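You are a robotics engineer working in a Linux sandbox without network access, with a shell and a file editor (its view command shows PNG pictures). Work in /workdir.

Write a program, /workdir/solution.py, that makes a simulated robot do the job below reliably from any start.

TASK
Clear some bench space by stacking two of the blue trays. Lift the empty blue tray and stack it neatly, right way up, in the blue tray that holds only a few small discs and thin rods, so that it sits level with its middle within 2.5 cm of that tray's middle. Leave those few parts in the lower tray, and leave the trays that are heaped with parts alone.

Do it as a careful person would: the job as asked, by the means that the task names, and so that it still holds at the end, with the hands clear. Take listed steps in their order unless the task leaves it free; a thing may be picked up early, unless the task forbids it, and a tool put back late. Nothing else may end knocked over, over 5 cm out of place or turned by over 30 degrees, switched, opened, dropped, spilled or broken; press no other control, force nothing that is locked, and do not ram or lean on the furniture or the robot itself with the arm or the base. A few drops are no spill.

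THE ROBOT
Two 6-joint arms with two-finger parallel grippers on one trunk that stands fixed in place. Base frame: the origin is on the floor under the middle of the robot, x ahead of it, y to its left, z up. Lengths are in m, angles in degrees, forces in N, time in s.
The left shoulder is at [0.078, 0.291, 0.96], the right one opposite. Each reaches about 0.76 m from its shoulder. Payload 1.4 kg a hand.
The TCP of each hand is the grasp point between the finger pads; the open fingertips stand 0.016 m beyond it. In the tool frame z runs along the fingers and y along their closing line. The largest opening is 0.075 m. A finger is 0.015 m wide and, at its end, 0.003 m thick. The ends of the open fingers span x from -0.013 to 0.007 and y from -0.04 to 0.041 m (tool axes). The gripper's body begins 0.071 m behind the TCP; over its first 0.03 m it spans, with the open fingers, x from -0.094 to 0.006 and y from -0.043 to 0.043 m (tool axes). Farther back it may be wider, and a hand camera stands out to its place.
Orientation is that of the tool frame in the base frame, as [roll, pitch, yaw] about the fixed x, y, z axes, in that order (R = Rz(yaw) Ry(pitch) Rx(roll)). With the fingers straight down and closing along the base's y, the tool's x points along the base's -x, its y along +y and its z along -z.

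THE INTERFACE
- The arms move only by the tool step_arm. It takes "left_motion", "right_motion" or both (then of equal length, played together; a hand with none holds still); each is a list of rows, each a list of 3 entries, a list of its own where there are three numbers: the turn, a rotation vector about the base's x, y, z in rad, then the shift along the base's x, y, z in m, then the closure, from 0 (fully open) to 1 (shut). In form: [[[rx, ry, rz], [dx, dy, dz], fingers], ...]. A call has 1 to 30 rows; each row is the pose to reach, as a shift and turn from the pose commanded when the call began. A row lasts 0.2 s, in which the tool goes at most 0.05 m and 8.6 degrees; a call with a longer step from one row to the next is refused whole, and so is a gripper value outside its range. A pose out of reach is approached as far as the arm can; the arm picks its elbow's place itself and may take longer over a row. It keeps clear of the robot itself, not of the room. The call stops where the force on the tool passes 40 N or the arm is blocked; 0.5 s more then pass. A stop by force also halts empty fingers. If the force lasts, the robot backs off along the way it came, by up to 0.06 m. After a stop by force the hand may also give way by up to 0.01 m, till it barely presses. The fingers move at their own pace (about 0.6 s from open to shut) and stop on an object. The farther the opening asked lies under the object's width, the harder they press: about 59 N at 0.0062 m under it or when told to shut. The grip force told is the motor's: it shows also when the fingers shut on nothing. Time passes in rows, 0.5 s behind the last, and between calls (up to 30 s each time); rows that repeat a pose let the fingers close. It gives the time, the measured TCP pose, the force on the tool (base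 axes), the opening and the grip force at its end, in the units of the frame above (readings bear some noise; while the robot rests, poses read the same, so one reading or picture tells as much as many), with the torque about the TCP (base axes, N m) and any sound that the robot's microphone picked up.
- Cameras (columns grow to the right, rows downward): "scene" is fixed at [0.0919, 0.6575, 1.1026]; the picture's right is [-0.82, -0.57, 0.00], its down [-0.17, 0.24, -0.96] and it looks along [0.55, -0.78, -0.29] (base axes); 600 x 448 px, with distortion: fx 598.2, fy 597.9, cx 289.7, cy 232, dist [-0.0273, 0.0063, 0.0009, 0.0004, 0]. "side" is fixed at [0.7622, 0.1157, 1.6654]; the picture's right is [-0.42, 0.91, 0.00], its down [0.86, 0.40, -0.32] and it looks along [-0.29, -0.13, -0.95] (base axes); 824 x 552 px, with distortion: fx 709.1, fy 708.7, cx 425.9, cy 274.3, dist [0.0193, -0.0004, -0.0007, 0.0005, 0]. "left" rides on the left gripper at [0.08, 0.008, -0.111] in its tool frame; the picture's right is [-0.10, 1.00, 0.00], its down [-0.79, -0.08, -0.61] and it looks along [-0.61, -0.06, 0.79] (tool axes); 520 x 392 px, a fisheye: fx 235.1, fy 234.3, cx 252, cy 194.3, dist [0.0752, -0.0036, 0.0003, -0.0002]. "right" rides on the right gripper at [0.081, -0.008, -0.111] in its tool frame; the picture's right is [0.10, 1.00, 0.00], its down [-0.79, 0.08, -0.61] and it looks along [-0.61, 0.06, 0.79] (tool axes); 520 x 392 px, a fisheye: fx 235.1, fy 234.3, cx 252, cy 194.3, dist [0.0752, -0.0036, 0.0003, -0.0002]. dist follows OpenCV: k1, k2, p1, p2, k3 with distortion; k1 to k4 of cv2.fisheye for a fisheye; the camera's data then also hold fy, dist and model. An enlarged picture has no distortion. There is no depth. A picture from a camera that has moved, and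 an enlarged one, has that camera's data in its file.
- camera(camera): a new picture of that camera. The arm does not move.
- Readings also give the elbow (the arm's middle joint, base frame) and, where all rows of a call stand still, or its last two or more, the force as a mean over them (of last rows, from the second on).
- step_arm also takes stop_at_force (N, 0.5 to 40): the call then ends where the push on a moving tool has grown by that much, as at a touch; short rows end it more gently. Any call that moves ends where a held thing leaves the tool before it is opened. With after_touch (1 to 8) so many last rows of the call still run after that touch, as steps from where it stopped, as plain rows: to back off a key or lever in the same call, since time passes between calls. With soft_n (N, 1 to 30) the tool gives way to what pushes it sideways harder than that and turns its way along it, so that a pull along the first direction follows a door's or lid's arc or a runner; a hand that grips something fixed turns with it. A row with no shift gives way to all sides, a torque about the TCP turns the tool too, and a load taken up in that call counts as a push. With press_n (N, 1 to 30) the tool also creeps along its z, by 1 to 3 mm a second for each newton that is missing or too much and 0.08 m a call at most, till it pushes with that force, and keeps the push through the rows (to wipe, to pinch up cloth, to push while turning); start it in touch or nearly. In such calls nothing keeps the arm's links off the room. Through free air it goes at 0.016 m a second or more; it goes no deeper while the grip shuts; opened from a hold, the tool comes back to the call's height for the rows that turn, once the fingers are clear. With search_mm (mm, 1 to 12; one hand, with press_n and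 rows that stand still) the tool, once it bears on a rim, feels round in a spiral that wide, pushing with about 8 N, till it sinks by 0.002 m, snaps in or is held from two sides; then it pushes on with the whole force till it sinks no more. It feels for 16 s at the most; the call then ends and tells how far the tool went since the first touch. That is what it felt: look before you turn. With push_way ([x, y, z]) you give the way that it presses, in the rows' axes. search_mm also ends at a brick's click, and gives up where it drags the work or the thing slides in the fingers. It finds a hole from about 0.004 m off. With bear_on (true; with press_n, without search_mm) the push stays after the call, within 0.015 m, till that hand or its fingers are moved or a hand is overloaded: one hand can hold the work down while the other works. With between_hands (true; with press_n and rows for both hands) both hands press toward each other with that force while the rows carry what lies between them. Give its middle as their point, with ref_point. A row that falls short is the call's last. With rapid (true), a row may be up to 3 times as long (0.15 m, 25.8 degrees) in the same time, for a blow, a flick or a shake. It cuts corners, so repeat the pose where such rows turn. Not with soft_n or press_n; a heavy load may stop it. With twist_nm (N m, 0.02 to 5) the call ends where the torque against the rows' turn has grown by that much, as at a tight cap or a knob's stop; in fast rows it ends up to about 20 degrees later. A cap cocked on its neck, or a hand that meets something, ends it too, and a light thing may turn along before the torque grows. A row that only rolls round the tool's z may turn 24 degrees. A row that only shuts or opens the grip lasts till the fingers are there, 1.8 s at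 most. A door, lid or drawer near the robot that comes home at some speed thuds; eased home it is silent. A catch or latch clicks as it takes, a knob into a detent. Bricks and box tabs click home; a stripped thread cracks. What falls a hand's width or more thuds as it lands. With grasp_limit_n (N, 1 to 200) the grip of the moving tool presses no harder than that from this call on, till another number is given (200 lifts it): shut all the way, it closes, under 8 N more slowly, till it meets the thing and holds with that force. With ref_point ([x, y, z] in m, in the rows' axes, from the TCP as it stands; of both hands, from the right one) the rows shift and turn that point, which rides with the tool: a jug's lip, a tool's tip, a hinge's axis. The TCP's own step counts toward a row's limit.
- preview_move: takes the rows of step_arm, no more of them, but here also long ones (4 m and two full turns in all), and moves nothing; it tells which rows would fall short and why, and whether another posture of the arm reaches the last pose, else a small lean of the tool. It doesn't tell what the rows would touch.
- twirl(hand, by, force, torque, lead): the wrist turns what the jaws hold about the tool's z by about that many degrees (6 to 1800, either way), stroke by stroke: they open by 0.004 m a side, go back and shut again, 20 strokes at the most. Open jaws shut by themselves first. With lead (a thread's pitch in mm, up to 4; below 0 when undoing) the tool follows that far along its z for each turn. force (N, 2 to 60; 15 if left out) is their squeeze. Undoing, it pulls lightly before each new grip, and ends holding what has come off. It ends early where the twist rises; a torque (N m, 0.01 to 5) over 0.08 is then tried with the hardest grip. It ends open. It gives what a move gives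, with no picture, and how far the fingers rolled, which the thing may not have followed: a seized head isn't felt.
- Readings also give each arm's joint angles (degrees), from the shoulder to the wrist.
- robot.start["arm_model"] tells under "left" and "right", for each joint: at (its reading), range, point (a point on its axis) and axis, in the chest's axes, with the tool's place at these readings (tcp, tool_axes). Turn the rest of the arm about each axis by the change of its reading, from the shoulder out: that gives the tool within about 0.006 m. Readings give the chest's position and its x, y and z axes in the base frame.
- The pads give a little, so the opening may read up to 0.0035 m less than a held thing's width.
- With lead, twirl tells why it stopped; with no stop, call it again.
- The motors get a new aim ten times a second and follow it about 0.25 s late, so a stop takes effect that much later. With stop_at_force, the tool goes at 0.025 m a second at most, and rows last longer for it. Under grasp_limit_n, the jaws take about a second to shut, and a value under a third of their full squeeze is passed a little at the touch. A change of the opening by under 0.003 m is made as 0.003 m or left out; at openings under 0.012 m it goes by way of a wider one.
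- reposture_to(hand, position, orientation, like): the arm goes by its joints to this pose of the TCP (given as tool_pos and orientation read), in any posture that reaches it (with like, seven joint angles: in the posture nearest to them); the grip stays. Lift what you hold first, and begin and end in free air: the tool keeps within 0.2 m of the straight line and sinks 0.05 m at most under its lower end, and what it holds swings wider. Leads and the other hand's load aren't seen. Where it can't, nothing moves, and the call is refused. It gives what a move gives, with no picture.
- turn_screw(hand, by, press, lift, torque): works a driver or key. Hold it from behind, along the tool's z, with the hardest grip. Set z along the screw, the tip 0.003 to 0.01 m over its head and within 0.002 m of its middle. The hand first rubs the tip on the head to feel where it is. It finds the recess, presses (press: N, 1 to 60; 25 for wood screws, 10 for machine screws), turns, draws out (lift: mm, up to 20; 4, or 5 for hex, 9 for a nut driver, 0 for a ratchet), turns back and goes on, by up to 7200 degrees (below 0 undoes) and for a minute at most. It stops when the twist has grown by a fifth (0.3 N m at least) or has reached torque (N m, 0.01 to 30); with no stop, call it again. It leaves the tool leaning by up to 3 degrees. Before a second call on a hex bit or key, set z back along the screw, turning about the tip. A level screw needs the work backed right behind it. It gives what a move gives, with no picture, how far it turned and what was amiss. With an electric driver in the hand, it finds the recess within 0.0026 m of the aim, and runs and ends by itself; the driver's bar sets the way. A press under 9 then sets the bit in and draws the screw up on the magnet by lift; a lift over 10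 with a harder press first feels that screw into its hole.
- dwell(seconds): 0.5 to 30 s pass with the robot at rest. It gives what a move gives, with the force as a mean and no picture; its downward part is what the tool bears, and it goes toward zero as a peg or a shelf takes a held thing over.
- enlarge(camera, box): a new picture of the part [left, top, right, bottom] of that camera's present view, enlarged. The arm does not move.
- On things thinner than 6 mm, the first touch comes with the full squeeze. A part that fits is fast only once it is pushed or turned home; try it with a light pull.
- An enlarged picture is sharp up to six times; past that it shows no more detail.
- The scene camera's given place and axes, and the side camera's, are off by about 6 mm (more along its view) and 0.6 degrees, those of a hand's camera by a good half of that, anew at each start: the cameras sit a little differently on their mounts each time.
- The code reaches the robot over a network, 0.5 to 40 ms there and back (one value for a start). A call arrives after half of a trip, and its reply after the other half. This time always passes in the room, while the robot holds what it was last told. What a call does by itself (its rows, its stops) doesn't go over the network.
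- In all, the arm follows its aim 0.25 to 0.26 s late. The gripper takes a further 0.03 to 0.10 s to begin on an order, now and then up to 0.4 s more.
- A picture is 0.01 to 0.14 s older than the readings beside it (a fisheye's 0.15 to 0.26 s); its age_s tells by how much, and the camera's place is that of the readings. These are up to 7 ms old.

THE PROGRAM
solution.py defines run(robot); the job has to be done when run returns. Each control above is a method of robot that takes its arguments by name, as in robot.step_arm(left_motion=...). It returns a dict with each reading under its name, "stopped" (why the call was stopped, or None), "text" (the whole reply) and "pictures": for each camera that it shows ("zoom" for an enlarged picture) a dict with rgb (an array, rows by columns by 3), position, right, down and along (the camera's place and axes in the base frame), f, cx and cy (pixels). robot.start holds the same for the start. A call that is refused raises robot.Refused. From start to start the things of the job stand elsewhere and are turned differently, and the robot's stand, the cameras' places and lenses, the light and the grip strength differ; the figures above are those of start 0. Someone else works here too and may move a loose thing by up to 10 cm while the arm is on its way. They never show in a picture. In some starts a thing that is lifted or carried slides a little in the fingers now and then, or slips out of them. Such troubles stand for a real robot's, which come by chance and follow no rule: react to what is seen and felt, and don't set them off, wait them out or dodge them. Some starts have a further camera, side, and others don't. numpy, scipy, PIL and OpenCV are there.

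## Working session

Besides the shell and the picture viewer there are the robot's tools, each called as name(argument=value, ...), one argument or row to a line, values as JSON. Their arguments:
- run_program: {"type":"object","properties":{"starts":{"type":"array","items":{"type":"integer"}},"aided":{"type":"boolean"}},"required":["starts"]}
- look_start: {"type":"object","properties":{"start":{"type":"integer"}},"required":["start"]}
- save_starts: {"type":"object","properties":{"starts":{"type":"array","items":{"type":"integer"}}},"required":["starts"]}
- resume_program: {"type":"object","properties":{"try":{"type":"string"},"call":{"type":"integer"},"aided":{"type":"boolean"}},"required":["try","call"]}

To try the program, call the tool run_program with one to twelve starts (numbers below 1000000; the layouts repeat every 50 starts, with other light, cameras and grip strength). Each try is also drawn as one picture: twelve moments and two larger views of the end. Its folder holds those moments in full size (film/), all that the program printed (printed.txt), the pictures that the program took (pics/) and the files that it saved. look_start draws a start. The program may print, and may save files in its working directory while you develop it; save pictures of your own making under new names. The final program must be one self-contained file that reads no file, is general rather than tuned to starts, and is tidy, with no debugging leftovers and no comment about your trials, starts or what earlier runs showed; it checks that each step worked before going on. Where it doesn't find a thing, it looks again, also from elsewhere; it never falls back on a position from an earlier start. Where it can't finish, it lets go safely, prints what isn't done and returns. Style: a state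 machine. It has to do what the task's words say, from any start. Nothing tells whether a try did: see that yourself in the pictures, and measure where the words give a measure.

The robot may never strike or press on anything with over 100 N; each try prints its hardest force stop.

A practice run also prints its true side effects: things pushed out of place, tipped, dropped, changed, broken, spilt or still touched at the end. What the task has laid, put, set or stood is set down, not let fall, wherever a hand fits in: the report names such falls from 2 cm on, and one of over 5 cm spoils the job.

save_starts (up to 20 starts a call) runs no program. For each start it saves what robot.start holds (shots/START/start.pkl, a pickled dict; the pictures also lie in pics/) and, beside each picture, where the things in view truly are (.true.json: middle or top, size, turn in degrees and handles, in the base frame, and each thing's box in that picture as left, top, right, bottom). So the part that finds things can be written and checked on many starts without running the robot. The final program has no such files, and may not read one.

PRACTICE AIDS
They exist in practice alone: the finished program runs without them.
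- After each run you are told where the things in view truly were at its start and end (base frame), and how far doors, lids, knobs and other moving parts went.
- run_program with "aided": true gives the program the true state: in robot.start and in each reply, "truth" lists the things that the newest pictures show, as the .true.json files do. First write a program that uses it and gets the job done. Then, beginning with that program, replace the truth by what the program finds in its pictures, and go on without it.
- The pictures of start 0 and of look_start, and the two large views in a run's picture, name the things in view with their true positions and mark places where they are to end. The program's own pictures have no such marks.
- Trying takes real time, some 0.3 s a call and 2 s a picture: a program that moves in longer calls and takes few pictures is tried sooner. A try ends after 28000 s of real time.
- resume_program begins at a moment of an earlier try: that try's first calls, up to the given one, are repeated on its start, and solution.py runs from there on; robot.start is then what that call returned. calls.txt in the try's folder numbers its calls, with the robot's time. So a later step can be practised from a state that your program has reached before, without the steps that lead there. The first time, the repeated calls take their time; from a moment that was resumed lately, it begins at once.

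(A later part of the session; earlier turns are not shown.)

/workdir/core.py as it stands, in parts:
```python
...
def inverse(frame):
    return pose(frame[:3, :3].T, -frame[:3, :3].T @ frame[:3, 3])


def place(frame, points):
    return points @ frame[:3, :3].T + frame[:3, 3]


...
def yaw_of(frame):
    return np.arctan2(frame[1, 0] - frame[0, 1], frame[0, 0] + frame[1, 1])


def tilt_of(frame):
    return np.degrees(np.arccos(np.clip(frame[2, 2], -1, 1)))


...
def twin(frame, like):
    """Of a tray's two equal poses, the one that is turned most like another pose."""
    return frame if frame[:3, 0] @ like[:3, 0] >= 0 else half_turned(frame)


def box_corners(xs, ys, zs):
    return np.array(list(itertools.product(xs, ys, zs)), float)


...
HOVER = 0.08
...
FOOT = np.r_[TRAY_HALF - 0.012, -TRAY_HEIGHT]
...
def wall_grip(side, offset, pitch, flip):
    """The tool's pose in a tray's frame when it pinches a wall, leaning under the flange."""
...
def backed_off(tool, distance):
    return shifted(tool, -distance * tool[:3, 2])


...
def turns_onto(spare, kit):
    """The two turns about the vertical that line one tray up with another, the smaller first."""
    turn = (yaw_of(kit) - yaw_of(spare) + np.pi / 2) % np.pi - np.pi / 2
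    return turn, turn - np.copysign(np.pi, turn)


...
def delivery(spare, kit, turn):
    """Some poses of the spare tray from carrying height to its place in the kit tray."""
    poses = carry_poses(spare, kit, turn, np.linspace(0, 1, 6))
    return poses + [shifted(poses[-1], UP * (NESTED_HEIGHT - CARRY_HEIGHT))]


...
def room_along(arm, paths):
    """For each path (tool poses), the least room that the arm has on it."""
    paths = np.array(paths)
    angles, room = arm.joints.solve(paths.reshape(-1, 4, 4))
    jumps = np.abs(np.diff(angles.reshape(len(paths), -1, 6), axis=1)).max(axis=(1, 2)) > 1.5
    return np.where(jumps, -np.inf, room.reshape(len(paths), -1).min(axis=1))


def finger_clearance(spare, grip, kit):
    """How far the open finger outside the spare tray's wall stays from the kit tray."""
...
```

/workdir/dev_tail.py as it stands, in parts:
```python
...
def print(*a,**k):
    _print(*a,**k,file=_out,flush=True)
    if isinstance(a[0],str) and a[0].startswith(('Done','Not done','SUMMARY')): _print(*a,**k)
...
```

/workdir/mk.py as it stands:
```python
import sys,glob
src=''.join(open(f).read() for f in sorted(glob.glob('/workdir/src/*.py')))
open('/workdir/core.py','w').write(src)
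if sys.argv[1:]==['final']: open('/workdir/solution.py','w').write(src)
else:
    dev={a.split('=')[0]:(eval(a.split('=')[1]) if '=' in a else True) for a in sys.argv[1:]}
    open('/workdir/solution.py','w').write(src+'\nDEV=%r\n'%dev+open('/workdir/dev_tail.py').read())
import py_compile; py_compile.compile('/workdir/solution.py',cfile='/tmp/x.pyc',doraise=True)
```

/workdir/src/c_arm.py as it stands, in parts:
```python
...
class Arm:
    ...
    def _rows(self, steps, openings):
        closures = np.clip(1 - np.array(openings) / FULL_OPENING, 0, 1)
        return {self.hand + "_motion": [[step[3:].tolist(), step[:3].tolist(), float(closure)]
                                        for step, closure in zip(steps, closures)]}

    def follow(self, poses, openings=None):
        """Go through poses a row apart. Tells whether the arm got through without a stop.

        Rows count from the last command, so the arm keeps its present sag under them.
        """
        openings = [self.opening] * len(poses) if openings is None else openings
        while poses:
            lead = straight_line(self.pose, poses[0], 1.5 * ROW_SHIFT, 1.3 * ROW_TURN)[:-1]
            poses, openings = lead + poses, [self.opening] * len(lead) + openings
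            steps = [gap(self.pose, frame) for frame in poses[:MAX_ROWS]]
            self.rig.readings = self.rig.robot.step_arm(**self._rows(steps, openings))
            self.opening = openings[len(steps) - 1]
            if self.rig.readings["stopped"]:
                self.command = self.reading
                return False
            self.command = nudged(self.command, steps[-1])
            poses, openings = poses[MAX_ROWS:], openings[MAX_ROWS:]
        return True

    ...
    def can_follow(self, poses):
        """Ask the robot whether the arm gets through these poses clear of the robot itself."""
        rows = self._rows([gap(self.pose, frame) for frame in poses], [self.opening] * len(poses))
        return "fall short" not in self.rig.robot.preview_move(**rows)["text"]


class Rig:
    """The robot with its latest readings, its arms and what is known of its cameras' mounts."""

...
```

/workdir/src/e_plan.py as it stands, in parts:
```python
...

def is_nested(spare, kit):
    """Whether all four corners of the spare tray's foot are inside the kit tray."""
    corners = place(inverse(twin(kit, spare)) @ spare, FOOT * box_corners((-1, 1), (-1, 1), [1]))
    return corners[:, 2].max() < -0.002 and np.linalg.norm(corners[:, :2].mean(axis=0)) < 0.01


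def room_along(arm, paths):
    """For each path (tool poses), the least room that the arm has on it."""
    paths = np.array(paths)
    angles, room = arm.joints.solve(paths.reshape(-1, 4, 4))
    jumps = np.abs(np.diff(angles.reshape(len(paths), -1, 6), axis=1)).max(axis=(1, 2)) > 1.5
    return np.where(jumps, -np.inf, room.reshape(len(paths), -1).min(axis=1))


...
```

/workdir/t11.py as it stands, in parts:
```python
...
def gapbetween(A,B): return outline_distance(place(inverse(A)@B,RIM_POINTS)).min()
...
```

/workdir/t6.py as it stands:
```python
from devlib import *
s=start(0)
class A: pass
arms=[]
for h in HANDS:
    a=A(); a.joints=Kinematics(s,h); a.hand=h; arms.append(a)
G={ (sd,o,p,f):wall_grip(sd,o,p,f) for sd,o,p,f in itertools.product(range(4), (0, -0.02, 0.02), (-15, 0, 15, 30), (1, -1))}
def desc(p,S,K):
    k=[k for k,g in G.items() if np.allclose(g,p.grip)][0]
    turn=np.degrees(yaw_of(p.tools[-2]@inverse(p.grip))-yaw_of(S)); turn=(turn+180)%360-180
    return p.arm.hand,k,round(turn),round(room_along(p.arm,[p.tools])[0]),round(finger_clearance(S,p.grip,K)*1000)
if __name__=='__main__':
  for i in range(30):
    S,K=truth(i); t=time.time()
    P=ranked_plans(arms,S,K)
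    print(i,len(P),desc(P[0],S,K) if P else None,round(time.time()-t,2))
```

run_program(
  starts=[2,7,10,11,15,16],
  aided=true,
)

```text
start 2: the program ran to its end; ended at 64 s after 88 calls; force stops 0; side effects: none; picture: runs/011_start2/film.png
truly, at the start (base frame, m): spare tray middle [0.58, -0.102, 0.768], turned 135.0 degrees; kit tray middle [0.457, 0.23, 0.768], turned -35.0 degrees; wired heater core middle [0.459, 0.259, 0.757], turned 60.0 degrees; insulating sleeve middle [0.46, 0.132, 0.755], turned 65.0 degrees; insulating sleeve middle [0.475, 0.154, 0.755], turned 56.0 degrees; insulating sleeve middle [0.491, 0.176, 0.755], turned 47.0 degrees; wired heater core middle [0.478, 0.291, 0.757], turned 56.0 degrees; wired heater core middle [0.496, 0.323, 0.757], turned 52.0 degrees; plastic shell middle [0.669, 0.45, 0.869], turned 45.0 degrees; disc tub lid middle [0.728, 0.12, 0.798], turned -45.0 degrees; fibre wick middle [0.738, 0.383, 0.867], turned 45.0 degrees; disc tub middle [0.728, 0.12, 0.775], turned -45.0 degrees; plastic shell middle [0.69, 0.472, 0.869], turned 49.0 degrees
truly, at the end (base frame, m): spare tray middle [0.458, 0.225, 0.796], turned 145.0 degrees; kit tray middle [0.457, 0.226, 0.768], turned -35.0 degrees; top left small parts cabinet drawer middle [0.7, 0.481, 0.984], slid to 0.0 (shut 0.0, open 0.125)
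truly, parts that move: top left small parts cabinet drawer slides from 0 (shut) to 125 (open) mm: 0 at the start, 0 to 0 on the way, 0 at the end; middle second small parts cabinet drawer slides from 0 (shut) to 125 (open) mm: 0 at the start, 0 to 0 on the way, 0 at the end; bottom second small parts cabinet drawer slides from 0 (shut) to 125 (open) mm: 0 at the start, 0 to 0 on the way, 0 at the end; middle left small parts cabinet drawer slides from 0 (shut) to 125 (open) mm: 0 at the start, 0 to 0 on the way, 0 at the end; bottom left small parts cabinet drawer slides from 0 (shut) to 125 (open) mm: 0 at the start, 0 to 0 on the way, 0 at the end; top second small parts cabinet drawer slides from 0 (shut) to 125 (open) mm: 0 at the start, 0 to 0 on the way, 0 at the end
Done: the empty tray sits level in the tray with the few parts.
SUMMARY SURV:2 PLAN:1 APPR:1 GRAS:1 LIFT:1 CARR:2 ALIG:1 INSE:1 RELE:1 fails 0

start 7: the program ran to its end; ended at 68 s after 97 calls; force stops 0; side effects: none; picture: runs/011_start7/film.png
truly, at the start (base frame, m): spare tray middle [0.602, -0.06, 0.768], turned 135.0 degrees; kit tray middle [0.414, 0.205, 0.768], turned -51.0 degrees; insulating sleeve middle [0.389, 0.11, 0.755], turned 49.0 degrees; insulating sleeve middle [0.41, 0.127, 0.755], turned 40.0 degrees; insulating sleeve middle [0.431, 0.144, 0.755], turned 31.0 degrees; wired heater core middle [0.423, 0.233, 0.757], turned 44.0 degrees; wired heater core middle [0.449, 0.258, 0.757], turned 40.0 degrees; wired heater core middle [0.476, 0.284, 0.756], turned 36.0 degrees
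truly, at the end (base frame, m): spare tray middle [0.413, 0.2, 0.797], turned 129.0 degrees; kit tray middle [0.413, 0.199, 0.768], turned -50.0 degrees
truly, parts that move: middle left small parts cabinet drawer slides from 0 (shut) to 125 (open) mm: 0 at the start, 0 to 0 on the way, 0 at the end; bottom left small parts cabinet drawer slides from 0 (shut) to 125 (open) mm: 0 at the start, 0 to 0 on the way, 0 at the end
Done: the empty tray sits level in the tray with the few parts.
SUMMARY SURV:2 PLAN:1 APPR:1 GRAS:1 LIFT:1 CARR:2 ALIG:1 INSE:1 RELE:1 fails 0

start 10: the program ran to its end; ended at 106 s after 88 calls; force stops 0; side effects: none; picture: runs/011_start10/film.png
truly, at the start (base frame, m): spare tray middle [0.614, -0.116, 0.768], turned 135.0 degrees; kit tray middle [0.455, 0.088, 0.768], turned -52.0 degrees; wired heater core middle [0.464, 0.116, 0.757], turned 43.0 degrees; wired heater core middle [0.491, 0.142, 0.757], turned 39.0 degrees; wired heater core middle [0.518, 0.167, 0.757], turned 35.0 degrees; insulating sleeve middle [0.471, 0.027, 0.755], turned 30.0 degrees; insulating sleeve middle [0.45, 0.011, 0.755], turned 39.0 degrees; insulating sleeve middle [0.429, -0.006, 0.755], turned 48.0 degrees; disc tub lid middle [0.764, 0.156, 0.798], turned -45.0 degrees; disc tub middle [0.764, 0.156, 0.775], turned -45.0 degrees
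truly, at the end (base frame, m): spare tray middle [0.453, 0.09, 0.796], turned 128.0 degrees; kit tray middle [0.453, 0.089, 0.768], turned -52.0 degrees
Done: the empty tray sits level in the tray with the few parts.
SUMMARY SURV:2 PLAN:1 APPR:1 GRAS:1 LIFT:1 CARR:2 ALIG:1 INSE:1 RELE:1 fails 0

start 11: the program ran to its end; ended at 96 s after 116 calls; force stops 0; side effects: none; picture: runs/011_start11/film.png
truly, at the start (base frame, m): spare tray middle [0.678, -0.085, 0.768], turned 135.0 degrees; kit tray middle [0.527, 0.225, 0.768], turned -25.0 degrees; wired heater core middle [0.524, 0.254, 0.757], turned 70.0 degrees; insulating sleeve middle [0.547, 0.129, 0.755], turned 75.0 degrees; insulating sleeve middle [0.558, 0.153, 0.755], turned 66.0 degrees; insulating sleeve middle [0.569, 0.178, 0.755], turned 57.0 degrees; wired heater core middle [0.536, 0.289, 0.757], turned 66.0 degrees; wired heater core middle [0.549, 0.324, 0.757], turned 62.0 degrees
truly, at the end (base frame, m): spare tray middle [0.527, 0.228, 0.797], turned 154.0 degrees; kit tray middle [0.527, 0.227, 0.768], turned -25.0 degrees
Done: the empty tray sits level in the tray with the few parts.
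SUMMARY SURV:3 PLAN:2 APPR:2 GRAS:1 LIFT:1 CARR:2 ALIG:1 INSE:1 RELE:1 fails 0

start 15: the program ran to its end; ended at 109 s after 155 calls; force stops 0; side effects: none; picture: runs/011_start15/film.png
truly, at the start (base frame, m): spare tray middle [0.617, -0.113, 0.768], turned 135.0 degrees; kit tray middle [0.474, 0.234, 0.768], turned -62.0 degrees; insulating sleeve middle [0.43, 0.146, 0.755], turned 38.0 degrees; insulating sleeve middle [0.454, 0.158, 0.755], turned 29.0 degrees; insulating sleeve middle [0.478, 0.171, 0.755], turned 20.0 degrees; wired heater core middle [0.489, 0.259, 0.757], turned 33.0 degrees; wired heater core middle [0.52, 0.279, 0.757], turned 29.0 degrees; wired heater core middle [0.551, 0.298, 0.757], turned 25.0 degrees
truly, at the end (base frame, m): spare tray middle [0.473, 0.224, 0.797], turned 117.0 degrees; kit tray middle [0.473, 0.225, 0.768], turned -62.0 degrees
truly, parts that move: middle left small parts cabinet drawer slides from 0 (shut) to 125 (open) mm: 0 at the start, 0 to 0 on the way, 0 at the end; bottom left small parts cabinet drawer slides from 0 (shut) to 125 (open) mm: 0 at the start, 0 to 0 on the way, 0 at the end; top left small parts cabinet drawer slides from 0 (shut) to 125 (open) mm: 0 at the start, 0 to 0 on the way, 0 at the end; middle second small parts cabinet drawer slides from 0 (shut) to 125 (open) mm: 0 at the start, 0 to 0 on the way, 0 at the end; bottom second small parts cabinet drawer slides from 0 (shut) to 125 (open) mm: 0 at the start, 0 to 0 on the way, 0 at the end; top second small parts cabinet drawer slides from 0 (shut) to 125 (open) mm: 0 at the start, 0 to 0 on the way, 0 at the end; bottom third small parts cabinet drawer slides from 0 (shut) to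 125 (open) mm: 0 at the start, 0 to 0 on the way, 0 at the end; middle third small parts cabinet drawer slides from 0 (shut) to 125 (open) mm: 0 at the start, 0 to 0 on the way, 0 at the end
Done: the empty tray sits level in the tray with the few parts.
SUMMARY SURV:2 PLAN:1 APPR:1 GRAS:1 LIFT:1 CARR:2 ALIG:4 INSE:3 RELE:1 fails 0

start 16: the program ran to its end; ended at 63 s after 87 calls; force stops 0; side effects: none; picture: runs/011_start16/film.png
truly, at the start (base frame, m): spare tray middle [0.635, -0.102, 0.768], turned 135.0 degrees; kit tray middle [0.485, 0.119, 0.768], turned -46.0 degrees; wired heater core middle [0.492, 0.148, 0.757], turned 49.0 degrees; wired heater core middle [0.516, 0.175, 0.757], turned 45.0 degrees; insulating sleeve middle [0.488, 0.041, 0.755], turned 45.0 degrees; insulating sleeve middle [0.469, 0.022, 0.755], turned 54.0 degrees; insulating sleeve middle [0.508, 0.06, 0.755], turned 36.0 degrees; wired heater core middle [0.541, 0.203, 0.757], turned 41.0 degrees; disc tub lid middle [0.728, 0.191, 0.798], turned -45.0 degrees; disc tub middle [0.728, 0.191, 0.775], turned -45.0 degrees
truly, at the end (base frame, m): spare tray middle [0.485, 0.114, 0.797], turned 134.0 degrees; kit tray middle [0.485, 0.114, 0.768], turned -45.0 degrees
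truly, parts that move: middle second small parts cabinet drawer slides from 0 (shut) to 125 (open) mm: 0 at the start, 0 to 0 on the way, 0 at the end; middle left small parts cabinet drawer slides from 0 (shut) to 125 (open) mm: 0 at the start, 0 to 0 on the way, 0 at the end; bottom second small parts cabinet drawer slides from 0 (shut) to 125 (open) mm: 0 at the start, 0 to 0 on the way, 0 at the end; bottom left small parts cabinet drawer slides from 0 (shut) to 125 (open) mm: 0 at the start, 0 to 0 on the way, 0 at the end
Done: the empty tray sits level in the tray with the few parts.
SUMMARY SURV:2 PLAN:1 APPR:1 GRAS:1 LIFT:1 CARR:2 ALIG:1 INSE:1 RELE:1 fails 0
```

```bash
cd /workdir && cat runs/011_start15/dev.txt && grep -h -A1 "^INSERT" runs/011_start*/dev.txt | head -0; for r in runs/011_start*; do echo $r; grep -A3 "^INSERT" $r/dev.txt | grep corners | sed 's/.*rel/rel/'; done
```

```text
SURVEY t=0
  #1 identify ok 2.0s S(618 -115 786 y135.3 t0.0)[617 -113 786 y135 t0] K(473 229 786 y118.0 t0.1)[474 234 786 y118 t0] 0.94 0.95
PLAN t=6
    left grip [100.   0.  -7.] z [-0.53  0.   -0.85] err [-3.5 -5.7  0.1  1.8  1.6 -1.7] w 0.0325
APPROACH t=6
  #2 track ok 0.1s S(618 -115 787 y135.3 t0.1)[617 -113 786 y135 t0] K(473 228 786 y118.1 t0.1)[474 234 786 y118 t0] 0.97 0.97
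GRASP t=15
  #3 track ok 0.2s S(619 -115 787 y135.2 t0.2)[617 -113 786 y135 t0] K(473 229 786 y118.1 t0.1)[474 234 786 y118 t0] 0.97 0.98
  #4 track ok 0.1s S(618 -114 786 y135.2 t0.1)[617 -113 786 y135 t0] K(473 229 786 y118.2 t0.1)[474 234 786 y118 t0] 0.96 0.99
    left grip [100.   0.  -7.] z [-0.53  0.   -0.85] err [-1.3 -0.7 -3.1  2.5  0.3 -1.6] w 0.0084
LIFT t=24
  #5 track ok 0.4s S(617 -114 829 y135.1 t8.5)[614 -111 829 y135 t9] K(473 228 786 y118.1 t0.1)[474 234 786 y118 t0] 0.86 0.97
  #6 track ok 0.4s S(619 -120 863 y134.7 t1.1)[617 -119 864 y134 t0] K(474 228 786 y118.2 t0.1)[474 234 786 y118 t0] 0.86 0.97
    left grip [97.  0. -9.] z [-0.57 -0.02 -0.82] err [  2.3  -7.2 -18.    5.8   3.5  -0.3] w 0.0087
CARRY t=31
  #7 track ok 0.8s S(543 49 866 y124.2 t1.3)[541 52 869 y124 t1] K(473 229 787 y118.3 t0.0)[474 234 786 y118 t0] 0.86 0.99
CARRY t=36
  #8 track ok 0.1s S(475 225 866 y119.3 t3.3)[476 231 866 y119 t3] K(472 228 785 y118.1 t0.0)[474 234 786 y118 t0] 0.98 0.97
ALIGN t=41
  #9 track ok 0.1s S(474 233 848 y118.0 t4.9)[475 240 848 y118 t5] K(472 229 785 y118.0 t0.0)[474 234 786 y118 t0] 0.96 0.98
    left grip [104.  -1.   1.] z [-0.67  0.05 -0.74] err [-3.8 -9.4  0.5  0.2 -0.7 -1.9] w 0.0087 rel [ 3.2 -3.6 62.9 -3.1 -3.7  0. ] corners [27.7 13.8 40.2 26.2]
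INSERT t=44
  #10 track ok 0.1s S(472 222 816 y118.1 t1.3)[472 228 814 y118 t1] K(471 224 785 y118.6 t0.0)[472 229 786 y118 t0] 0.97 0.98
    left grip [103.  -3.   1.] z [-0.67  0.06 -0.74] err [  0.3 -10.8   1.9  -0.1  -0.3  -2.5] w 0.0087 rel [-1.6 -0.7 30.7  0.7  1.1 -0.5] corners [-5.  -1.9 -8.8 -5.7]
ALIGN t=58
  #11 track ok 0.1s S(466 230 843 y119.0 t5.3)[464 235 844 y118 t5] K(470 225 786 y119.0 t0.0)[472 230 786 y119 t0] 0.95 0.98
    left grip [101.  -2.  -1.] z [-0.67  0.06 -0.74] err [-0.4 -8.8 -2.2 -0.5 -0.3 -2.2] w 0.0087 rel [ 6.1  1.4 58.   3.  -4.4  0. ] corners [ 8.1 21.5 22.8 36.2]
ALIGN t=62
  #12 track ok 0.1s S(462 226 846 y118.9 t5.2)[461 231 847 y118 t5] K(470 225 785 y119.0 t0.0)[472 230 786 y119 t0] 0.95 0.98
    left grip [101.  -2.  -0.] z [-0.67  0.06 -0.74] err [-0.5 -8.6 -2.3 -0.6 -0.3 -2.2] w 0.0087 rel [ 4.5  6.6 60.4  3.2 -4.1 -0. ] corners [10.4 25.  24.1 38.7]
INSERT t=64
  #13 track ok 0.1s S(474 219 820 y118.8 t1.8)[474 224 819 y119 t2] K(474 224 785 y118.1 t0.0)[476 229 786 y118 t0] 0.97 0.98
    left grip [102.  -2.  -0.] z [-0.66  0.06 -0.75] err [ -0.1 -11.5   0.2  -0.6  -0.3  -2.3] w 0.0087 rel [-4.2  2.8 34.7  0.1  1.8  0.7] corners [ 1.4  2.1 -4.7 -3.9]
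ALIGN t=79
  #14 track ok 0.1s S(476 232 844 y118.3 t5.9)[477 240 843 y118 t6] K(474 225 786 y117.9 t0.0)[475 230 786 y117 t0] 0.95 0.98
    left grip [103.  -1.  -0.] z [-0.67  0.05 -0.74] err [-2.6 -8.9 -1.1 -0.1 -0.2 -2. ] w 0.0087 rel [ 5.3 -5.6 58.2 -2.9 -5.   0.4] corners [20.7  7.4 37.4 24.1]
INSERT t=84
  #15 track ok 0.1s S(473 219 815 y117.7 t0.9)[473 224 815 y117 t1] K(472 220 785 y118.5 t0.0)[473 225 786 y118 t0] 0.97 0.98
    left grip [102.  -4.  -0.] z [-0.67  0.06 -0.74] err [  0.7 -11.    0.2  -0.2  -0.1  -2.8] w 0.0087 rel [-1.4 -0.5 30.6  0.6  0.7 -0.8] corners [-5.6 -3.  -7.8 -5.3]
RELEASE t=97
SURVEY t=104
  #16 track ok 0.1s S(473 218 816 y117.6 t0.9)[473 224 815 y117 t1] K(473 219 786 y118.6 t0.0)[473 225 786 y118 t0] 1.00 0.98
Done: the empty tray sits level in the tray with the few parts.
SUMMARY SURV:2 PLAN:1 APPR:1 GRAS:1 LIFT:1 CARR:2 ALIG:4 INSE:3 RELE:1 fails 0
runs/011_start10
rel [ 0.2 -0.7 28.  -0.6  0.1  0.4] corners [-6.4 -9.2 -6.9 -9.6]
runs/011_start11
rel [-0.9 -1.4 29.4 -0.8  0.4 -0.1] corners [-4.2 -7.8 -5.4 -9. ]
runs/011_start15
rel [-1.6 -0.7 30.7  0.7  1.1 -0.5] corners [-5.  -1.9 -8.8 -5.7]
rel [-4.2  2.8 34.7  0.1  1.8  0.7] corners [ 1.4  2.1 -4.7 -3.9]
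rel [-1.4 -0.5 30.6  0.6  0.7 -0.8] corners [-5.6 -3.  -7.8 -5.3]
runs/011_start16
rel [-0.4 -0.9 29.1 -0.3 -0.1 -0.9] corners [-6.4 -7.8 -6.  -7.3]
runs/011_start2
rel [-1.9  0.5 29.4  0.2  0.9 -0.5] corners [-5.7 -4.6 -8.6 -7.4]
runs/011_start7
rel [-0.4 -0.4 30.8  0.   0.6 -1.1] corners [-4.1 -4.1 -6.3 -6.3]
```

View /workdir/runs/011_start15/film.png

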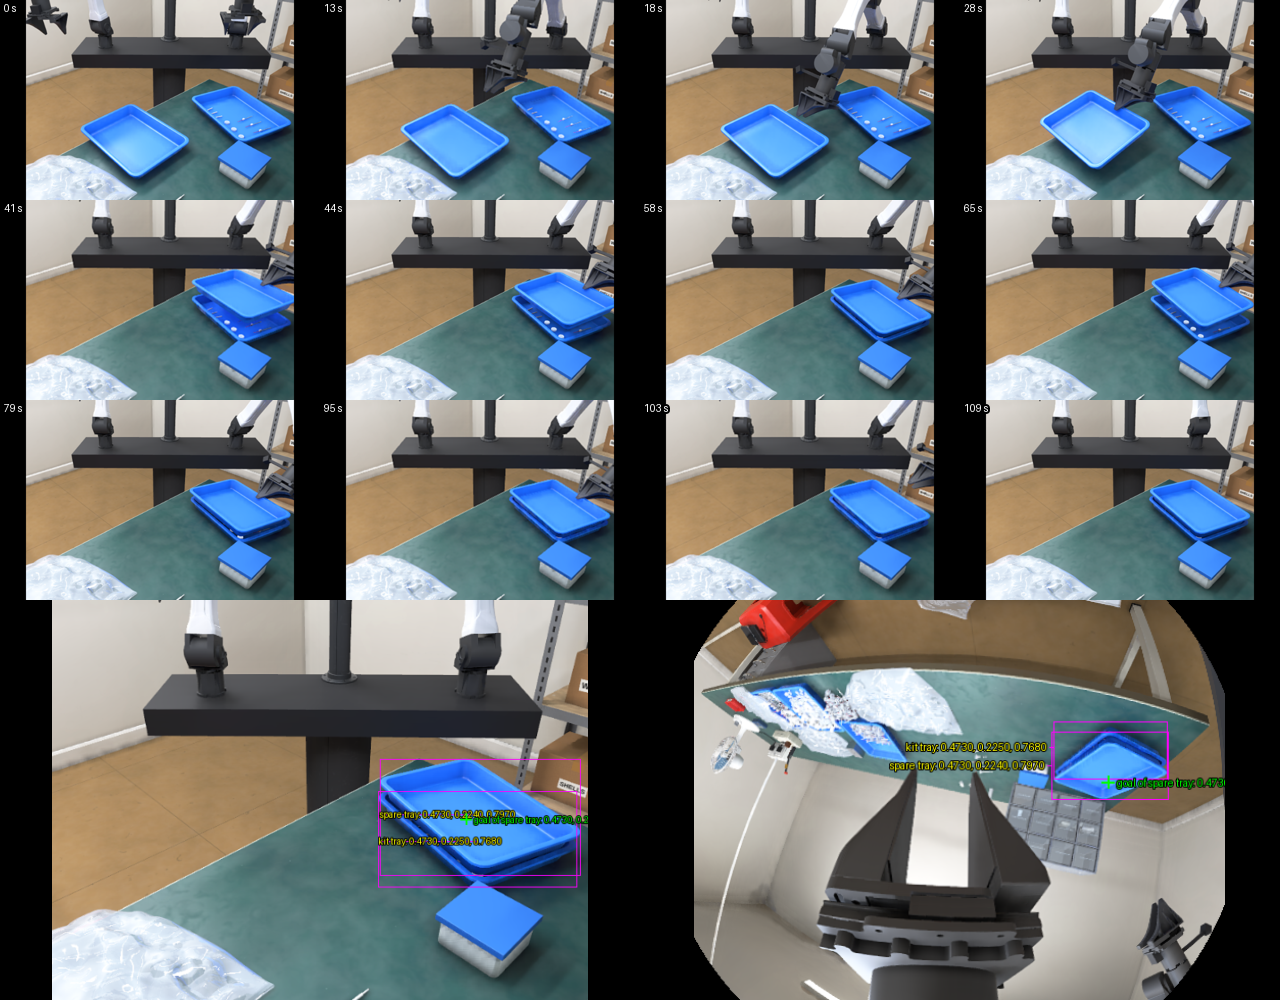

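```bash
cd /workdir && cat t11.py && cat devlib.py && python - <<'E'
import pickle,glob,numpy as np
from core import *
# gather nested stats from all logs with truth
for f in sorted(glob.glob('runs/01[01]_*/log.pkl')):
    L=pickle.load(open(f,'rb'))['log']
    for e in L:
        if e['spare'] is None: continue
        rel=inverse(twin(e['kit'],e['spare']))@e['spare']
        if np.hypot(*rel[:2,3])<0.02 and rel[2,3]<0.04:
            c=place(rel,FOOT*box_corners((-1,1),(-1,1),[1]))[:,2]*1000
            t=e['truth']
            print(f[5:-8],e['n'],'max %.1f mean %.1f tilt %.1f'%(c.max(),c.mean(),tilt_of(rel)),'truth z',t['spare tray']['centre'][2],t['spare tray']['tilt'])
E
```

```text
from t6 import *
rng=np.random.default_rng(int(sys.argv[1]) if len(sys.argv)>1 else 0)
def gapbetween(A,B): return outline_distance(place(inverse(A)@B,RIM_POINTS)).min()
TUB=place(level_pose(0.728,0.12,np.radians(45)),box_corners((-.045,0,.045),(-.045,0,.045),[0]))
def ok(T): 
    edge=(np.array([-.707,-.707])@(T[:2,3]-np.array([0.58,-0.102])))
    return outline_distance(place(inverse(T),TUB)).min()>0.0 and edge<0.09
def jiggle(T,other,r):
    for _ in range(100):
        a=rng.uniform(0,6.28); U=level_pose(*(T[:2,3]+r*np.array([np.cos(a),np.sin(a)])),yaw_of(T)+rng.normal(0,0.05))
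        if gapbetween(U,other)>0.008 and ok(U): return U
    return T
if __name__=='__main__':
  res=[];bad=[]
  for n in range(300):
    i=n%30; S,K=truth(i); K=level_pose(*(K[:2,3]+rng.normal(0,.01,2)),yaw_of(K)+rng.normal(0,.12))
    if gapbetween(S,K)<0.015: S,K=truth(i)
    if n<200: S=jiggle(S,K,rng.uniform(.04,.08))
    else: K=jiggle(K,S,rng.uniform(.04,.08))
    P=ranked_plans(arms,S,K); res.append(len(P))
    if not P: bad.append((S,K)); print(n,i,'none S',S[:2,3],'K',K[:2,3],round(np.degrees(yaw_of(K))%180),'gap %.3f'%gapbetween(S,K))
  res=np.array(res); print((res[:200]==0).mean(),(res[200:]==0).mean(),(res<3).mean()); pickle.dump(bad,open('bad.pkl','wb'))
import pickle, json, glob, numpy as np, cv2, sys, time, types, os
np.set_printoptions(precision=3,suppress=True,linewidth=200)
def build():
    src=''.join(open(f).read() for f in sorted(glob.glob('/workdir/src/*.py')))
    open('/workdir/core.py','w').write(src)
build()
import core
from core import *
def truth(i):
    T={}
    for f in glob.glob(f'/workdir/shots/{i}/pics/*.true.json'):
        for t in json.load(open(f))['things']: T[t['name']]=t
    return [level_pose(*T[n]['centre'][:2],np.radians(T[n]['yaw'])) for n in ('spare tray','kit tray')]
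def start(i): return pickle.load(open(f'/workdir/shots/{i}/start.pkl','rb'))
def draw(view,trays,scale=1.0):
    im=cv2.resize(view.picture['rgb'][...,::-1].copy(),None,fx=scale,fy=scale,interpolation=cv2.INTER_CUBIC)
    for k,t in enumerate(trays):
        others=[o for j,o in enumerate(trays) if j!=k]
        px,ok=view.project(place(t,RIM_POINTS))
        for p in px[ok]: cv2.circle(im,tuple(np.int32((p+.5)*scale)),0,(255,255,255),-1)
        e=RimEdges(view,t,others,0.003); loc=e._visible(t,others)[0]
        if not len(loc): continue
        for p in view.project(place(t,loc))[0]: cv2.circle(im,tuple(np.int32((p+.5)*scale)),1,(0,0,255),-1)
        good=np.abs(e.misses)<2.5
        if good.any():
            for p in view.project(place(t,e.local[good]))[0]: cv2.circle(im,tuple(np.int32((p+.5)*scale)),1,[(0,255,255),(0,255,0),(255,0,255)][k%3],-1)
    return im
def fmt(g): return np.r_[g[:3]*1000,np.degrees(g[3:])].round(1)
def mkview(s,n,pic=None,kins=None):
    kins=kins or {h:Kinematics(s,h) for h in HANDS}
    bl=sum([kins[h].blockers(s) for h in HANDS],[])
    pic=pic or s['pictures'][n]
    m=tool_pose(s,n) if n in HANDS else pose(origin=pic['position'])
    return View(n,pic,m,Guess(m,HAND_CAMERA if n in HANDS else FIXED_CAMERA),bl)
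010_start0 12 max -2.4 mean -4.9 tilt 0.9 truth z 0.798 1
010_start0 13 max -4.0 mean -6.2 tilt 1.3 truth z 0.797 1
010_start1 14 max -4.4 mean -6.7 tilt 1.0 truth z 0.798 1
010_start1 15 max -3.8 mean -7.2 tilt 1.4 truth z 0.797 2
010_start13 12 max -4.7 mean -6.6 tilt 0.9 truth z 0.797 1
010_start13 13 max -4.8 mean -6.5 tilt 0.8 truth z 0.797 1
011_start10 9 max -6.4 mean -8.0 tilt 0.6 truth z 0.797 1
011_start10 10 max -7.0 mean -8.1 tilt 0.4 truth z 0.796 1
011_start11 12 max -4.2 mean -6.6 tilt 0.9 truth z 0.797 1
011_start11 13 max -5.0 mean -7.4 tilt 1.0 truth z 0.797 1
011_start15 10 max -1.9 mean -5.3 tilt 1.3 truth z 0.796 1
011_start15 13 max 2.1 mean -1.3 tilt 1.8 truth z 0.801 2
011_start15 15 max -3.0 mean -5.4 tilt 0.9 truth z 0.797 1
011_start15 16 max -3.3 mean -5.7 tilt 0.9 truth z 0.797 1
011_start16 9 max -6.0 mean -6.9 tilt 0.3 truth z 0.797 0
011_start16 10 max -5.9 mean -6.6 tilt 0.3 truth z 0.797 0
011_start2 9 max -4.6 mean -6.6 tilt 0.9 truth z 0.797 1
011_start2 10 max -2.5 mean -6.5 tilt 1.6 truth z 0.796 2
011_start7 10 max -4.1 mean -5.2 tilt 0.6 truth z 0.797 1
011_start7 11 max -4.8 mean -5.4 tilt 0.4 truth z 0.797 1
```

```bash
cd /workdir && cat t6.py && cat > t12.py <<'E'
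from t11 import *
bad=pickle.load(open('bad.pkl','rb'))
for S,K in bad:
    print('S',S[:2,3],round(np.degrees(yaw_of(S))%180),'K',K[:2,3],round(np.degrees(yaw_of(K))%180),'gap %.3f'%gapbetween(S,K))
    ch=[]
    for side,offset,pitch,flip in itertools.product(range(4),(0,-.02,.02,-.04,.04,-.06,.06),(-30,-15,0,15,30,45),(1,-1)):
        grip=wall_grip(side,offset,pitch,flip); cl=finger_clearance(S,grip,K)
        pick=[backed_off(S@grip,HOVER),S@grip]
        for turn in turns_onto(S,K):
            tools=pick+[t@grip for t in delivery(S,K,turn)]; tools+=[backed_off(tools[-1],HOVER)]
            ch.append((side,offset,pitch,flip,round(np.degrees(turn)),round(cl*1000),tools))
    out=[]
    for arm in arms:
        r=room_along(arm,[c[-1] for c in ch])
        out+=[(round(x),arm.hand)+c[:-1] for x,c in zip(r,ch) if np.isfinite(x)]
    out.sort(key=lambda o:-o[0])
    print('  clear:',[o for o in out if o[-1]>=0][:5]); print('  any:',out[:3])
    print('  small offs:',[o for o in out if o[-1]>=0 and abs(o[3])<=0.02][:3])
E
python t12.py
```

```text
from devlib import *
s=start(0)
class A: pass
arms=[]
for h in HANDS:
    a=A(); a.joints=Kinematics(s,h); a.hand=h; arms.append(a)
G={ (sd,o,p,f):wall_grip(sd,o,p,f) for sd,o,p,f in itertools.product(range(4), (0, -0.02, 0.02), (-15, 0, 15, 30), (1, -1))}
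def desc(p,S,K):
    k=[k for k,g in G.items() if np.allclose(g,p.grip)][0]
    turn=np.degrees(yaw_of(p.tools[-2]@inverse(p.grip))-yaw_of(S)); turn=(turn+180)%360-180
    return p.arm.hand,k,round(turn),round(room_along(p.arm,[p.tools])[0]),round(finger_clearance(S,p.grip,K)*1000)
if __name__=='__main__':
  for i in range(30):
    S,K=truth(i); t=time.time()
    P=ranked_plans(arms,S,K)
    print(i,len(P),desc(P[0],S,K) if P else None,round(time.time()-t,2))
S [ 0.694 -0.164] 136 K [0.551 0.174] 108 gap 0.104
  clear: [(1, 'right', 1, -0.04, -15, -1, -28, 283), (0, 'right', 1, 0.04, 0, -1, -28, 353), (-1, 'right', 1, -0.06, -15, -1, -28, 266), (-2, 'right', 1, 0.02, 0, -1, -28, 335), (-4, 'right', 1, 0, 0, -1, -28, 318)]
  any: [(1, 'right', 1, -0.04, -15, -1, -28, 283), (0, 'right', 1, 0.04, 0, -1, -28, 353), (-1, 'right', 1, -0.06, -15, -1, -28, 266)]
  small offs: [(-2, 'right', 1, 0.02, 0, -1, -28, 335), (-4, 'right', 1, 0, 0, -1, -28, 318), (-6, 'right', 1, -0.02, 0, -1, -28, 300)]
S [ 0.641 -0.172] 135 K [0.426 0.161] 78 gap 0.110
  clear: [(11, 'left', 0, 0.04, 15, 1, -58, 65), (11, 'left', 0, 0.06, 15, 1, -58, 78), (10, 'left', 0, 0.02, 15, 1, -58, 60), (9, 'left', 0, 0, 30, 1, -58, 62), (9, 'left', 0, -0.02, 30, 1, -58, 58)]
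  any: [(11, 'left', 0, 0.04, 15, 1, -58, 65), (11, 'left', 0, 0.06, 15, 1, -58, 78), (10, 'left', 0, 0.02, 15, 1, -58, 60)]
  small offs: [(10, 'left', 0, 0.02, 15, 1, -58, 60), (9, 'left', 0, 0, 30, 1, -58, 62), (9, 'left', 0, -0.02, 30, 1, -58, 58)]
S [ 0.613 -0.053] 135 K [0.434 0.159] 50 gap 0.019
  clear: [(36, 'right', 1, -0.02, 45, -1, 95, 114), (33, 'right', 1, -0.04, 45, -1, 95, 105), (28, 'right', 1, -0.06, 45, -1, 95, 95), (24, 'right', 1, 0, 45, -1, 95, 124), (7, 'right', 1, 0.02, 45, -1, 95, 136)]
  any: [(36, 'right', 1, -0.02, 45, -1, 95, 114), (35, 'left', 0, -0.06, 45, 1, -85, -10), (33, 'right', 1, -0.04, 45, -1, 95, 105)]
  small offs: [(36, 'right', 1, -0.02, 45, -1, 95, 114), (24, 'right', 1, 0, 45, -1, 95, 124), (7, 'right', 1, 0.02, 45, -1, 95, 136)]
```

```bash
cd /workdir && python - <<'E'
p='src/e_plan.py'
s=open(p).read()
old=s[s.index("def is_nested"):s.index("def room_along")]
new='''def is_nested(spare, kit):
    """Whether all four corners of the spare tray's foot are inside the kit tray."""
    corners = place(inverse(twin(kit, spare)) @ spare, FOOT * box_corners((-1, 1), (-1, 1), [1]))
    middle = corners.mean(axis=0)
    return corners[:, 2].max() < -0.0005 and middle[2] < -0.0035 and np.linalg.norm(middle[:2]) < 0.01


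'''
s=s.replace(old,new); open(p,'w').write(s)
p='src/c_arm.py'
s=open(p).read()
s=s.replace('''            self.rig.readings = self.rig.robot.step_arm(**self._rows(steps, openings))
''','''            try:
                self.rig.readings = self.rig.robot.step_arm(**self._rows(steps, openings))
            except self.rig.robot.Refused:
                return False
''')
s=s.replace('''        return "fall short" not in self.rig.robot.preview_move(**rows)["text"]
''','''        try:
            return "fall short" not in self.rig.robot.preview_move(**rows)["text"]
        except self.rig.robot.Refused:
            return False
''')
open(p,'w').write(s)
E
python mk.py final && grep -n "DEV\|print" solution.py
```

```text
963:            print("Done: the empty tray sits level in the tray with the few parts.")
1068:        print("Not done: the empty tray could not be seen to sit level in the tray with the few parts.")
```

run_program(
  starts=[3,4,5,6,8,9],
)

```text
start 3: the program ran to its end; ended at 67 s after 94 calls; force stops 0; side effects: none; picture: runs/012_start3/film.png
truly, at the start (base frame, m): spare tray middle [0.567, -0.113, 0.768], turned 135.0 degrees; kit tray middle [0.363, 0.152, 0.768], turned -52.0 degrees; wired heater core middle [0.373, 0.18, 0.757], turned 43.0 degrees; wired heater core middle [0.4, 0.205, 0.757], turned 39.0 degrees; wired heater core middle [0.428, 0.23, 0.756], turned 35.0 degrees; insulating sleeve middle [0.378, 0.091, 0.755], turned 30.0 degrees; insulating sleeve middle [0.357, 0.075, 0.755], turned 39.0 degrees; insulating sleeve middle [0.335, 0.058, 0.755], turned 48.0 degrees; plastic shell middle [0.669, 0.451, 0.869], turned 45.0 degrees; disc tub lid middle [0.728, 0.12, 0.798], turned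 -45.0 degrees; disc tub middle [0.728, 0.12, 0.775], turned -45.0 degrees; fibre wick middle [0.738, 0.383, 0.867], turned 45.0 degrees; plastic shell middle [0.69, 0.472, 0.869], turned 49.0 degrees
truly, at the end (base frame, m): spare tray middle [0.362, 0.147, 0.797], turned 127.0 degrees; kit tray middle [0.362, 0.147, 0.768], turned -51.0 degrees; top left small parts cabinet drawer middle [0.7, 0.482, 0.984], slid to 0.0 (shut 0.0, open 0.125)
truly, parts that move: top left small parts cabinet drawer slides from 0 (shut) to 125 (open) mm: 0 at the start, 0 to 0 on the way, 0 at the end
Done: the empty tray sits level in the tray with the few parts.

start 4: the program ran to its end; ended at 70 s after 101 calls; force stops 0; side effects: none; picture: runs/012_start4/film.png
truly, at the start (base frame, m): spare tray middle [0.613, -0.134, 0.768], turned 135.0 degrees; kit tray middle [0.414, 0.157, 0.768], turned -106.0 degrees; insulating sleeve middle [0.323, 0.123, 0.755], turned -6.0 degrees; insulating sleeve middle [0.349, 0.115, 0.755], turned -15.0 degrees; insulating sleeve middle [0.375, 0.108, 0.755], turned -24.0 degrees; wired heater core middle [0.443, 0.165, 0.757], turned -11.0 degrees; silicone disc middle [0.452, 0.086, 0.756], turned -66.0 degrees; wired heater core middle [0.479, 0.158, 0.756], turned -15.0 degrees; silicone disc middle [0.489, 0.072, 0.756], turned -106.0 degrees; wired heater core middle [0.515, 0.151, 0.756], turned -19.0 degrees
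truly, at the end (base frame, m): spare tray middle [0.411, 0.154, 0.798], turned 74.0 degrees; kit tray middle [0.41, 0.154, 0.768], turned -105.0 degrees; top left small parts cabinet drawer middle [0.7, 0.481, 0.984], slid to 0.0 (shut 0.0, open 0.125)
truly, parts that move: top left small parts cabinet drawer slides from 0 (shut) to 125 (open) mm: 0 at the start, 0 to 0 on the way, 0 at the end; middle left small parts cabinet drawer slides from 0 (shut) to 125 (open) mm: 0 at the start, 0 to 0 on the way, 0 at the end; bottom left small parts cabinet drawer slides from 0 (shut) to 125 (open) mm: 0 at the start, 0 to 0 on the way, 0 at the end; middle second small parts cabinet drawer slides from 0 (shut) to 125 (open) mm: 0 at the start, 0 to 0 on the way, 0 at the end; bottom second small parts cabinet drawer slides from 0 (shut) to 125 (open) mm: 0 at the start, 0 to 0 on the way, 0 at the end; top second small parts cabinet drawer slides from 0 (shut) to 125 (open) mm: 0 at the start, 0 to 0 on the way, 0 at the end; bottom third small parts cabinet drawer slides from 0 (shut) to 125 (open) mm: 0 at the start, 0 to 0 on the way, 0 at the end; middle third small parts cabinet drawer slides from 0 (shut) to 125 (open) mm: 0 at the start, 0 to 0 on the way, 0 at the end
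Done: the empty tray sits level in the tray with the few parts.

start 5: the program ran to its end; ended at 73 s after 98 calls; force stops 0; side effects: none; picture: runs/012_start5/film.png
truly, at the start (base frame, m): spare tray middle [0.59, -0.103, 0.768], turned 135.0 degrees; kit tray middle [0.452, 0.202, 0.768], turned -150.0 degrees; insulating sleeve middle [0.389, 0.194, 0.755], turned -68.0 degrees; insulating sleeve middle [0.376, 0.218, 0.755], turned -59.0 degrees; insulating sleeve middle [0.362, 0.241, 0.755], turned -50.0 degrees; wired heater core middle [0.478, 0.188, 0.757], turned -55.0 degrees; wired heater core middle [0.499, 0.157, 0.757], turned -59.0 degrees; wired heater core middle [0.52, 0.127, 0.757], turned -63.0 degrees
truly, at the end (base frame, m): spare tray middle [0.455, 0.201, 0.796], turned -150.0 degrees; kit tray middle [0.455, 0.2, 0.768], turned -150.0 degrees; top left small parts cabinet drawer middle [0.7, 0.481, 0.984], slid to 0.0 (shut 0.0, open 0.125)
truly, parts that move: top left small parts cabinet drawer slides from 0 (shut) to 125 (open) mm: 0 at the start, 0 to 0 on the way, 0 at the end
Done: the empty tray sits level in the tray with the few parts.

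start 6: the program ran to its end; ended at 88 s after 123 calls; force stops 0; side effects: none; picture: runs/012_start6/film.png
truly, at the start (base frame, m): spare tray middle [0.619, -0.049, 0.768], turned 135.0 degrees; kit tray middle [0.404, 0.122, 0.768], turned -40.0 degrees; wired heater core middle [0.408, 0.152, 0.756], turned 55.0 degrees; wired heater core middle [0.429, 0.182, 0.756], turned 51.0 degrees; wired heater core middle [0.451, 0.212, 0.756], turned 47.0 degrees; insulating sleeve middle [0.432, 0.066, 0.755], turned 42.0 degrees; insulating sleeve middle [0.414, 0.045, 0.755], turned 51.0 degrees; insulating sleeve middle [0.397, 0.025, 0.755], turned 60.0 degrees; disc tub lid middle [0.728, 0.191, 0.798], turned -45.0 degrees; disc tub middle [0.728, 0.191, 0.775], turned -45.0 degrees
truly, at the end (base frame, m): spare tray middle [0.404, 0.128, 0.796], turned 140.0 degrees; kit tray middle [0.404, 0.128, 0.768], turned -40.0 degrees
Done: the empty tray sits level in the tray with the few parts.

start 8: the program ran to its end; ended at 70 s after 99 calls; force stops 0; side effects: none; picture: runs/012_start8/film.png
truly, at the start (base frame, m): spare tray middle [0.646, -0.131, 0.768], turned 135.0 degrees; kit tray middle [0.455, 0.154, 0.768], turned -25.0 degrees; wired heater core middle [0.452, 0.183, 0.757], turned 70.0 degrees; wired heater core middle [0.464, 0.218, 0.757], turned 66.0 degrees; wired heater core middle [0.477, 0.253, 0.757], turned 62.0 degrees; insulating sleeve middle [0.497, 0.107, 0.755], turned 57.0 degrees; insulating sleeve middle [0.486, 0.083, 0.755], turned 66.0 degrees; insulating sleeve middle [0.475, 0.058, 0.755], turned 75.0 degrees; plastic shell middle [0.669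, 0.45, 0.869], turned 45.0 degrees; disc tub lid middle [0.728, 0.12, 0.798], turned -45.0 degrees; disc tub middle [0.728, 0.12, 0.775], turned -45.0 degrees
truly, at the end (base frame, m): spare tray middle [0.454, 0.159, 0.796], turned 155.0 degrees; kit tray middle [0.454, 0.159, 0.768], turned -25.0 degrees; top left small parts cabinet drawer middle [0.7, 0.481, 0.984], slid to 0.0 (shut 0.0, open 0.125)
truly, parts that move: top left small parts cabinet drawer slides from 0 (shut) to 125 (open) mm: 0 at the start, 0 to 0 on the way, 0 at the end
Done: the empty tray sits level in the tray with the few parts.

start 9: the program ran to its end; ended at 136 s after 190 calls; force stops 0; side effects: none; picture: runs/012_start9/film.png
truly, at the start (base frame, m): spare tray middle [0.62, -0.109, 0.768], turned 135.0 degrees; kit tray middle [0.519, 0.208, 0.768], turned 149.0 degrees; insulating sleeve middle [0.482, 0.259, 0.755], turned -129.0 degrees; insulating sleeve middle [0.496, 0.283, 0.755], turned -120.0 degrees; wired heater core middle [0.503, 0.145, 0.757], turned -120.0 degrees; wired heater core middle [0.487, 0.112, 0.757], turned -124.0 degrees; wired heater core middle [0.52, 0.179, 0.757], turned -116.0 degrees; insulating sleeve middle [0.51, 0.306, 0.755], turned -111.0 degrees
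truly, at the end (base frame, m): spare tray middle [0.523, 0.206, 0.797], turned 150.0 degrees; kit tray middle [0.523, 0.206, 0.768], turned 150.0 degrees
truly, parts that move: middle left small parts cabinet drawer slides from 0 (shut) to 125 (open) mm: 0 at the start, 0 to 0 on the way, 0 at the end; bottom left small parts cabinet drawer slides from 0 (shut) to 125 (open) mm: 0 at the start, 0 to 0 on the way, 0 at the end; bottom second small parts cabinet drawer slides from 0 (shut) to 125 (open) mm: 0 at the start, 0 to 0 on the way, 0 at the end; middle second small parts cabinet drawer slides from 0 (shut) to 125 (open) mm: 0 at the start, 0 to 0 on the way, 0 at the end; top left small parts cabinet drawer slides from 0 (shut) to 125 (open) mm: 0 at the start, 0 to 0 on the way, 0 at the end; top second small parts cabinet drawer slides from 0 (shut) to 125 (open) mm: 0 at the start, 0 to 0 on the way, 0 at the end
Done: the empty tray sits level in the tray with the few parts.
```

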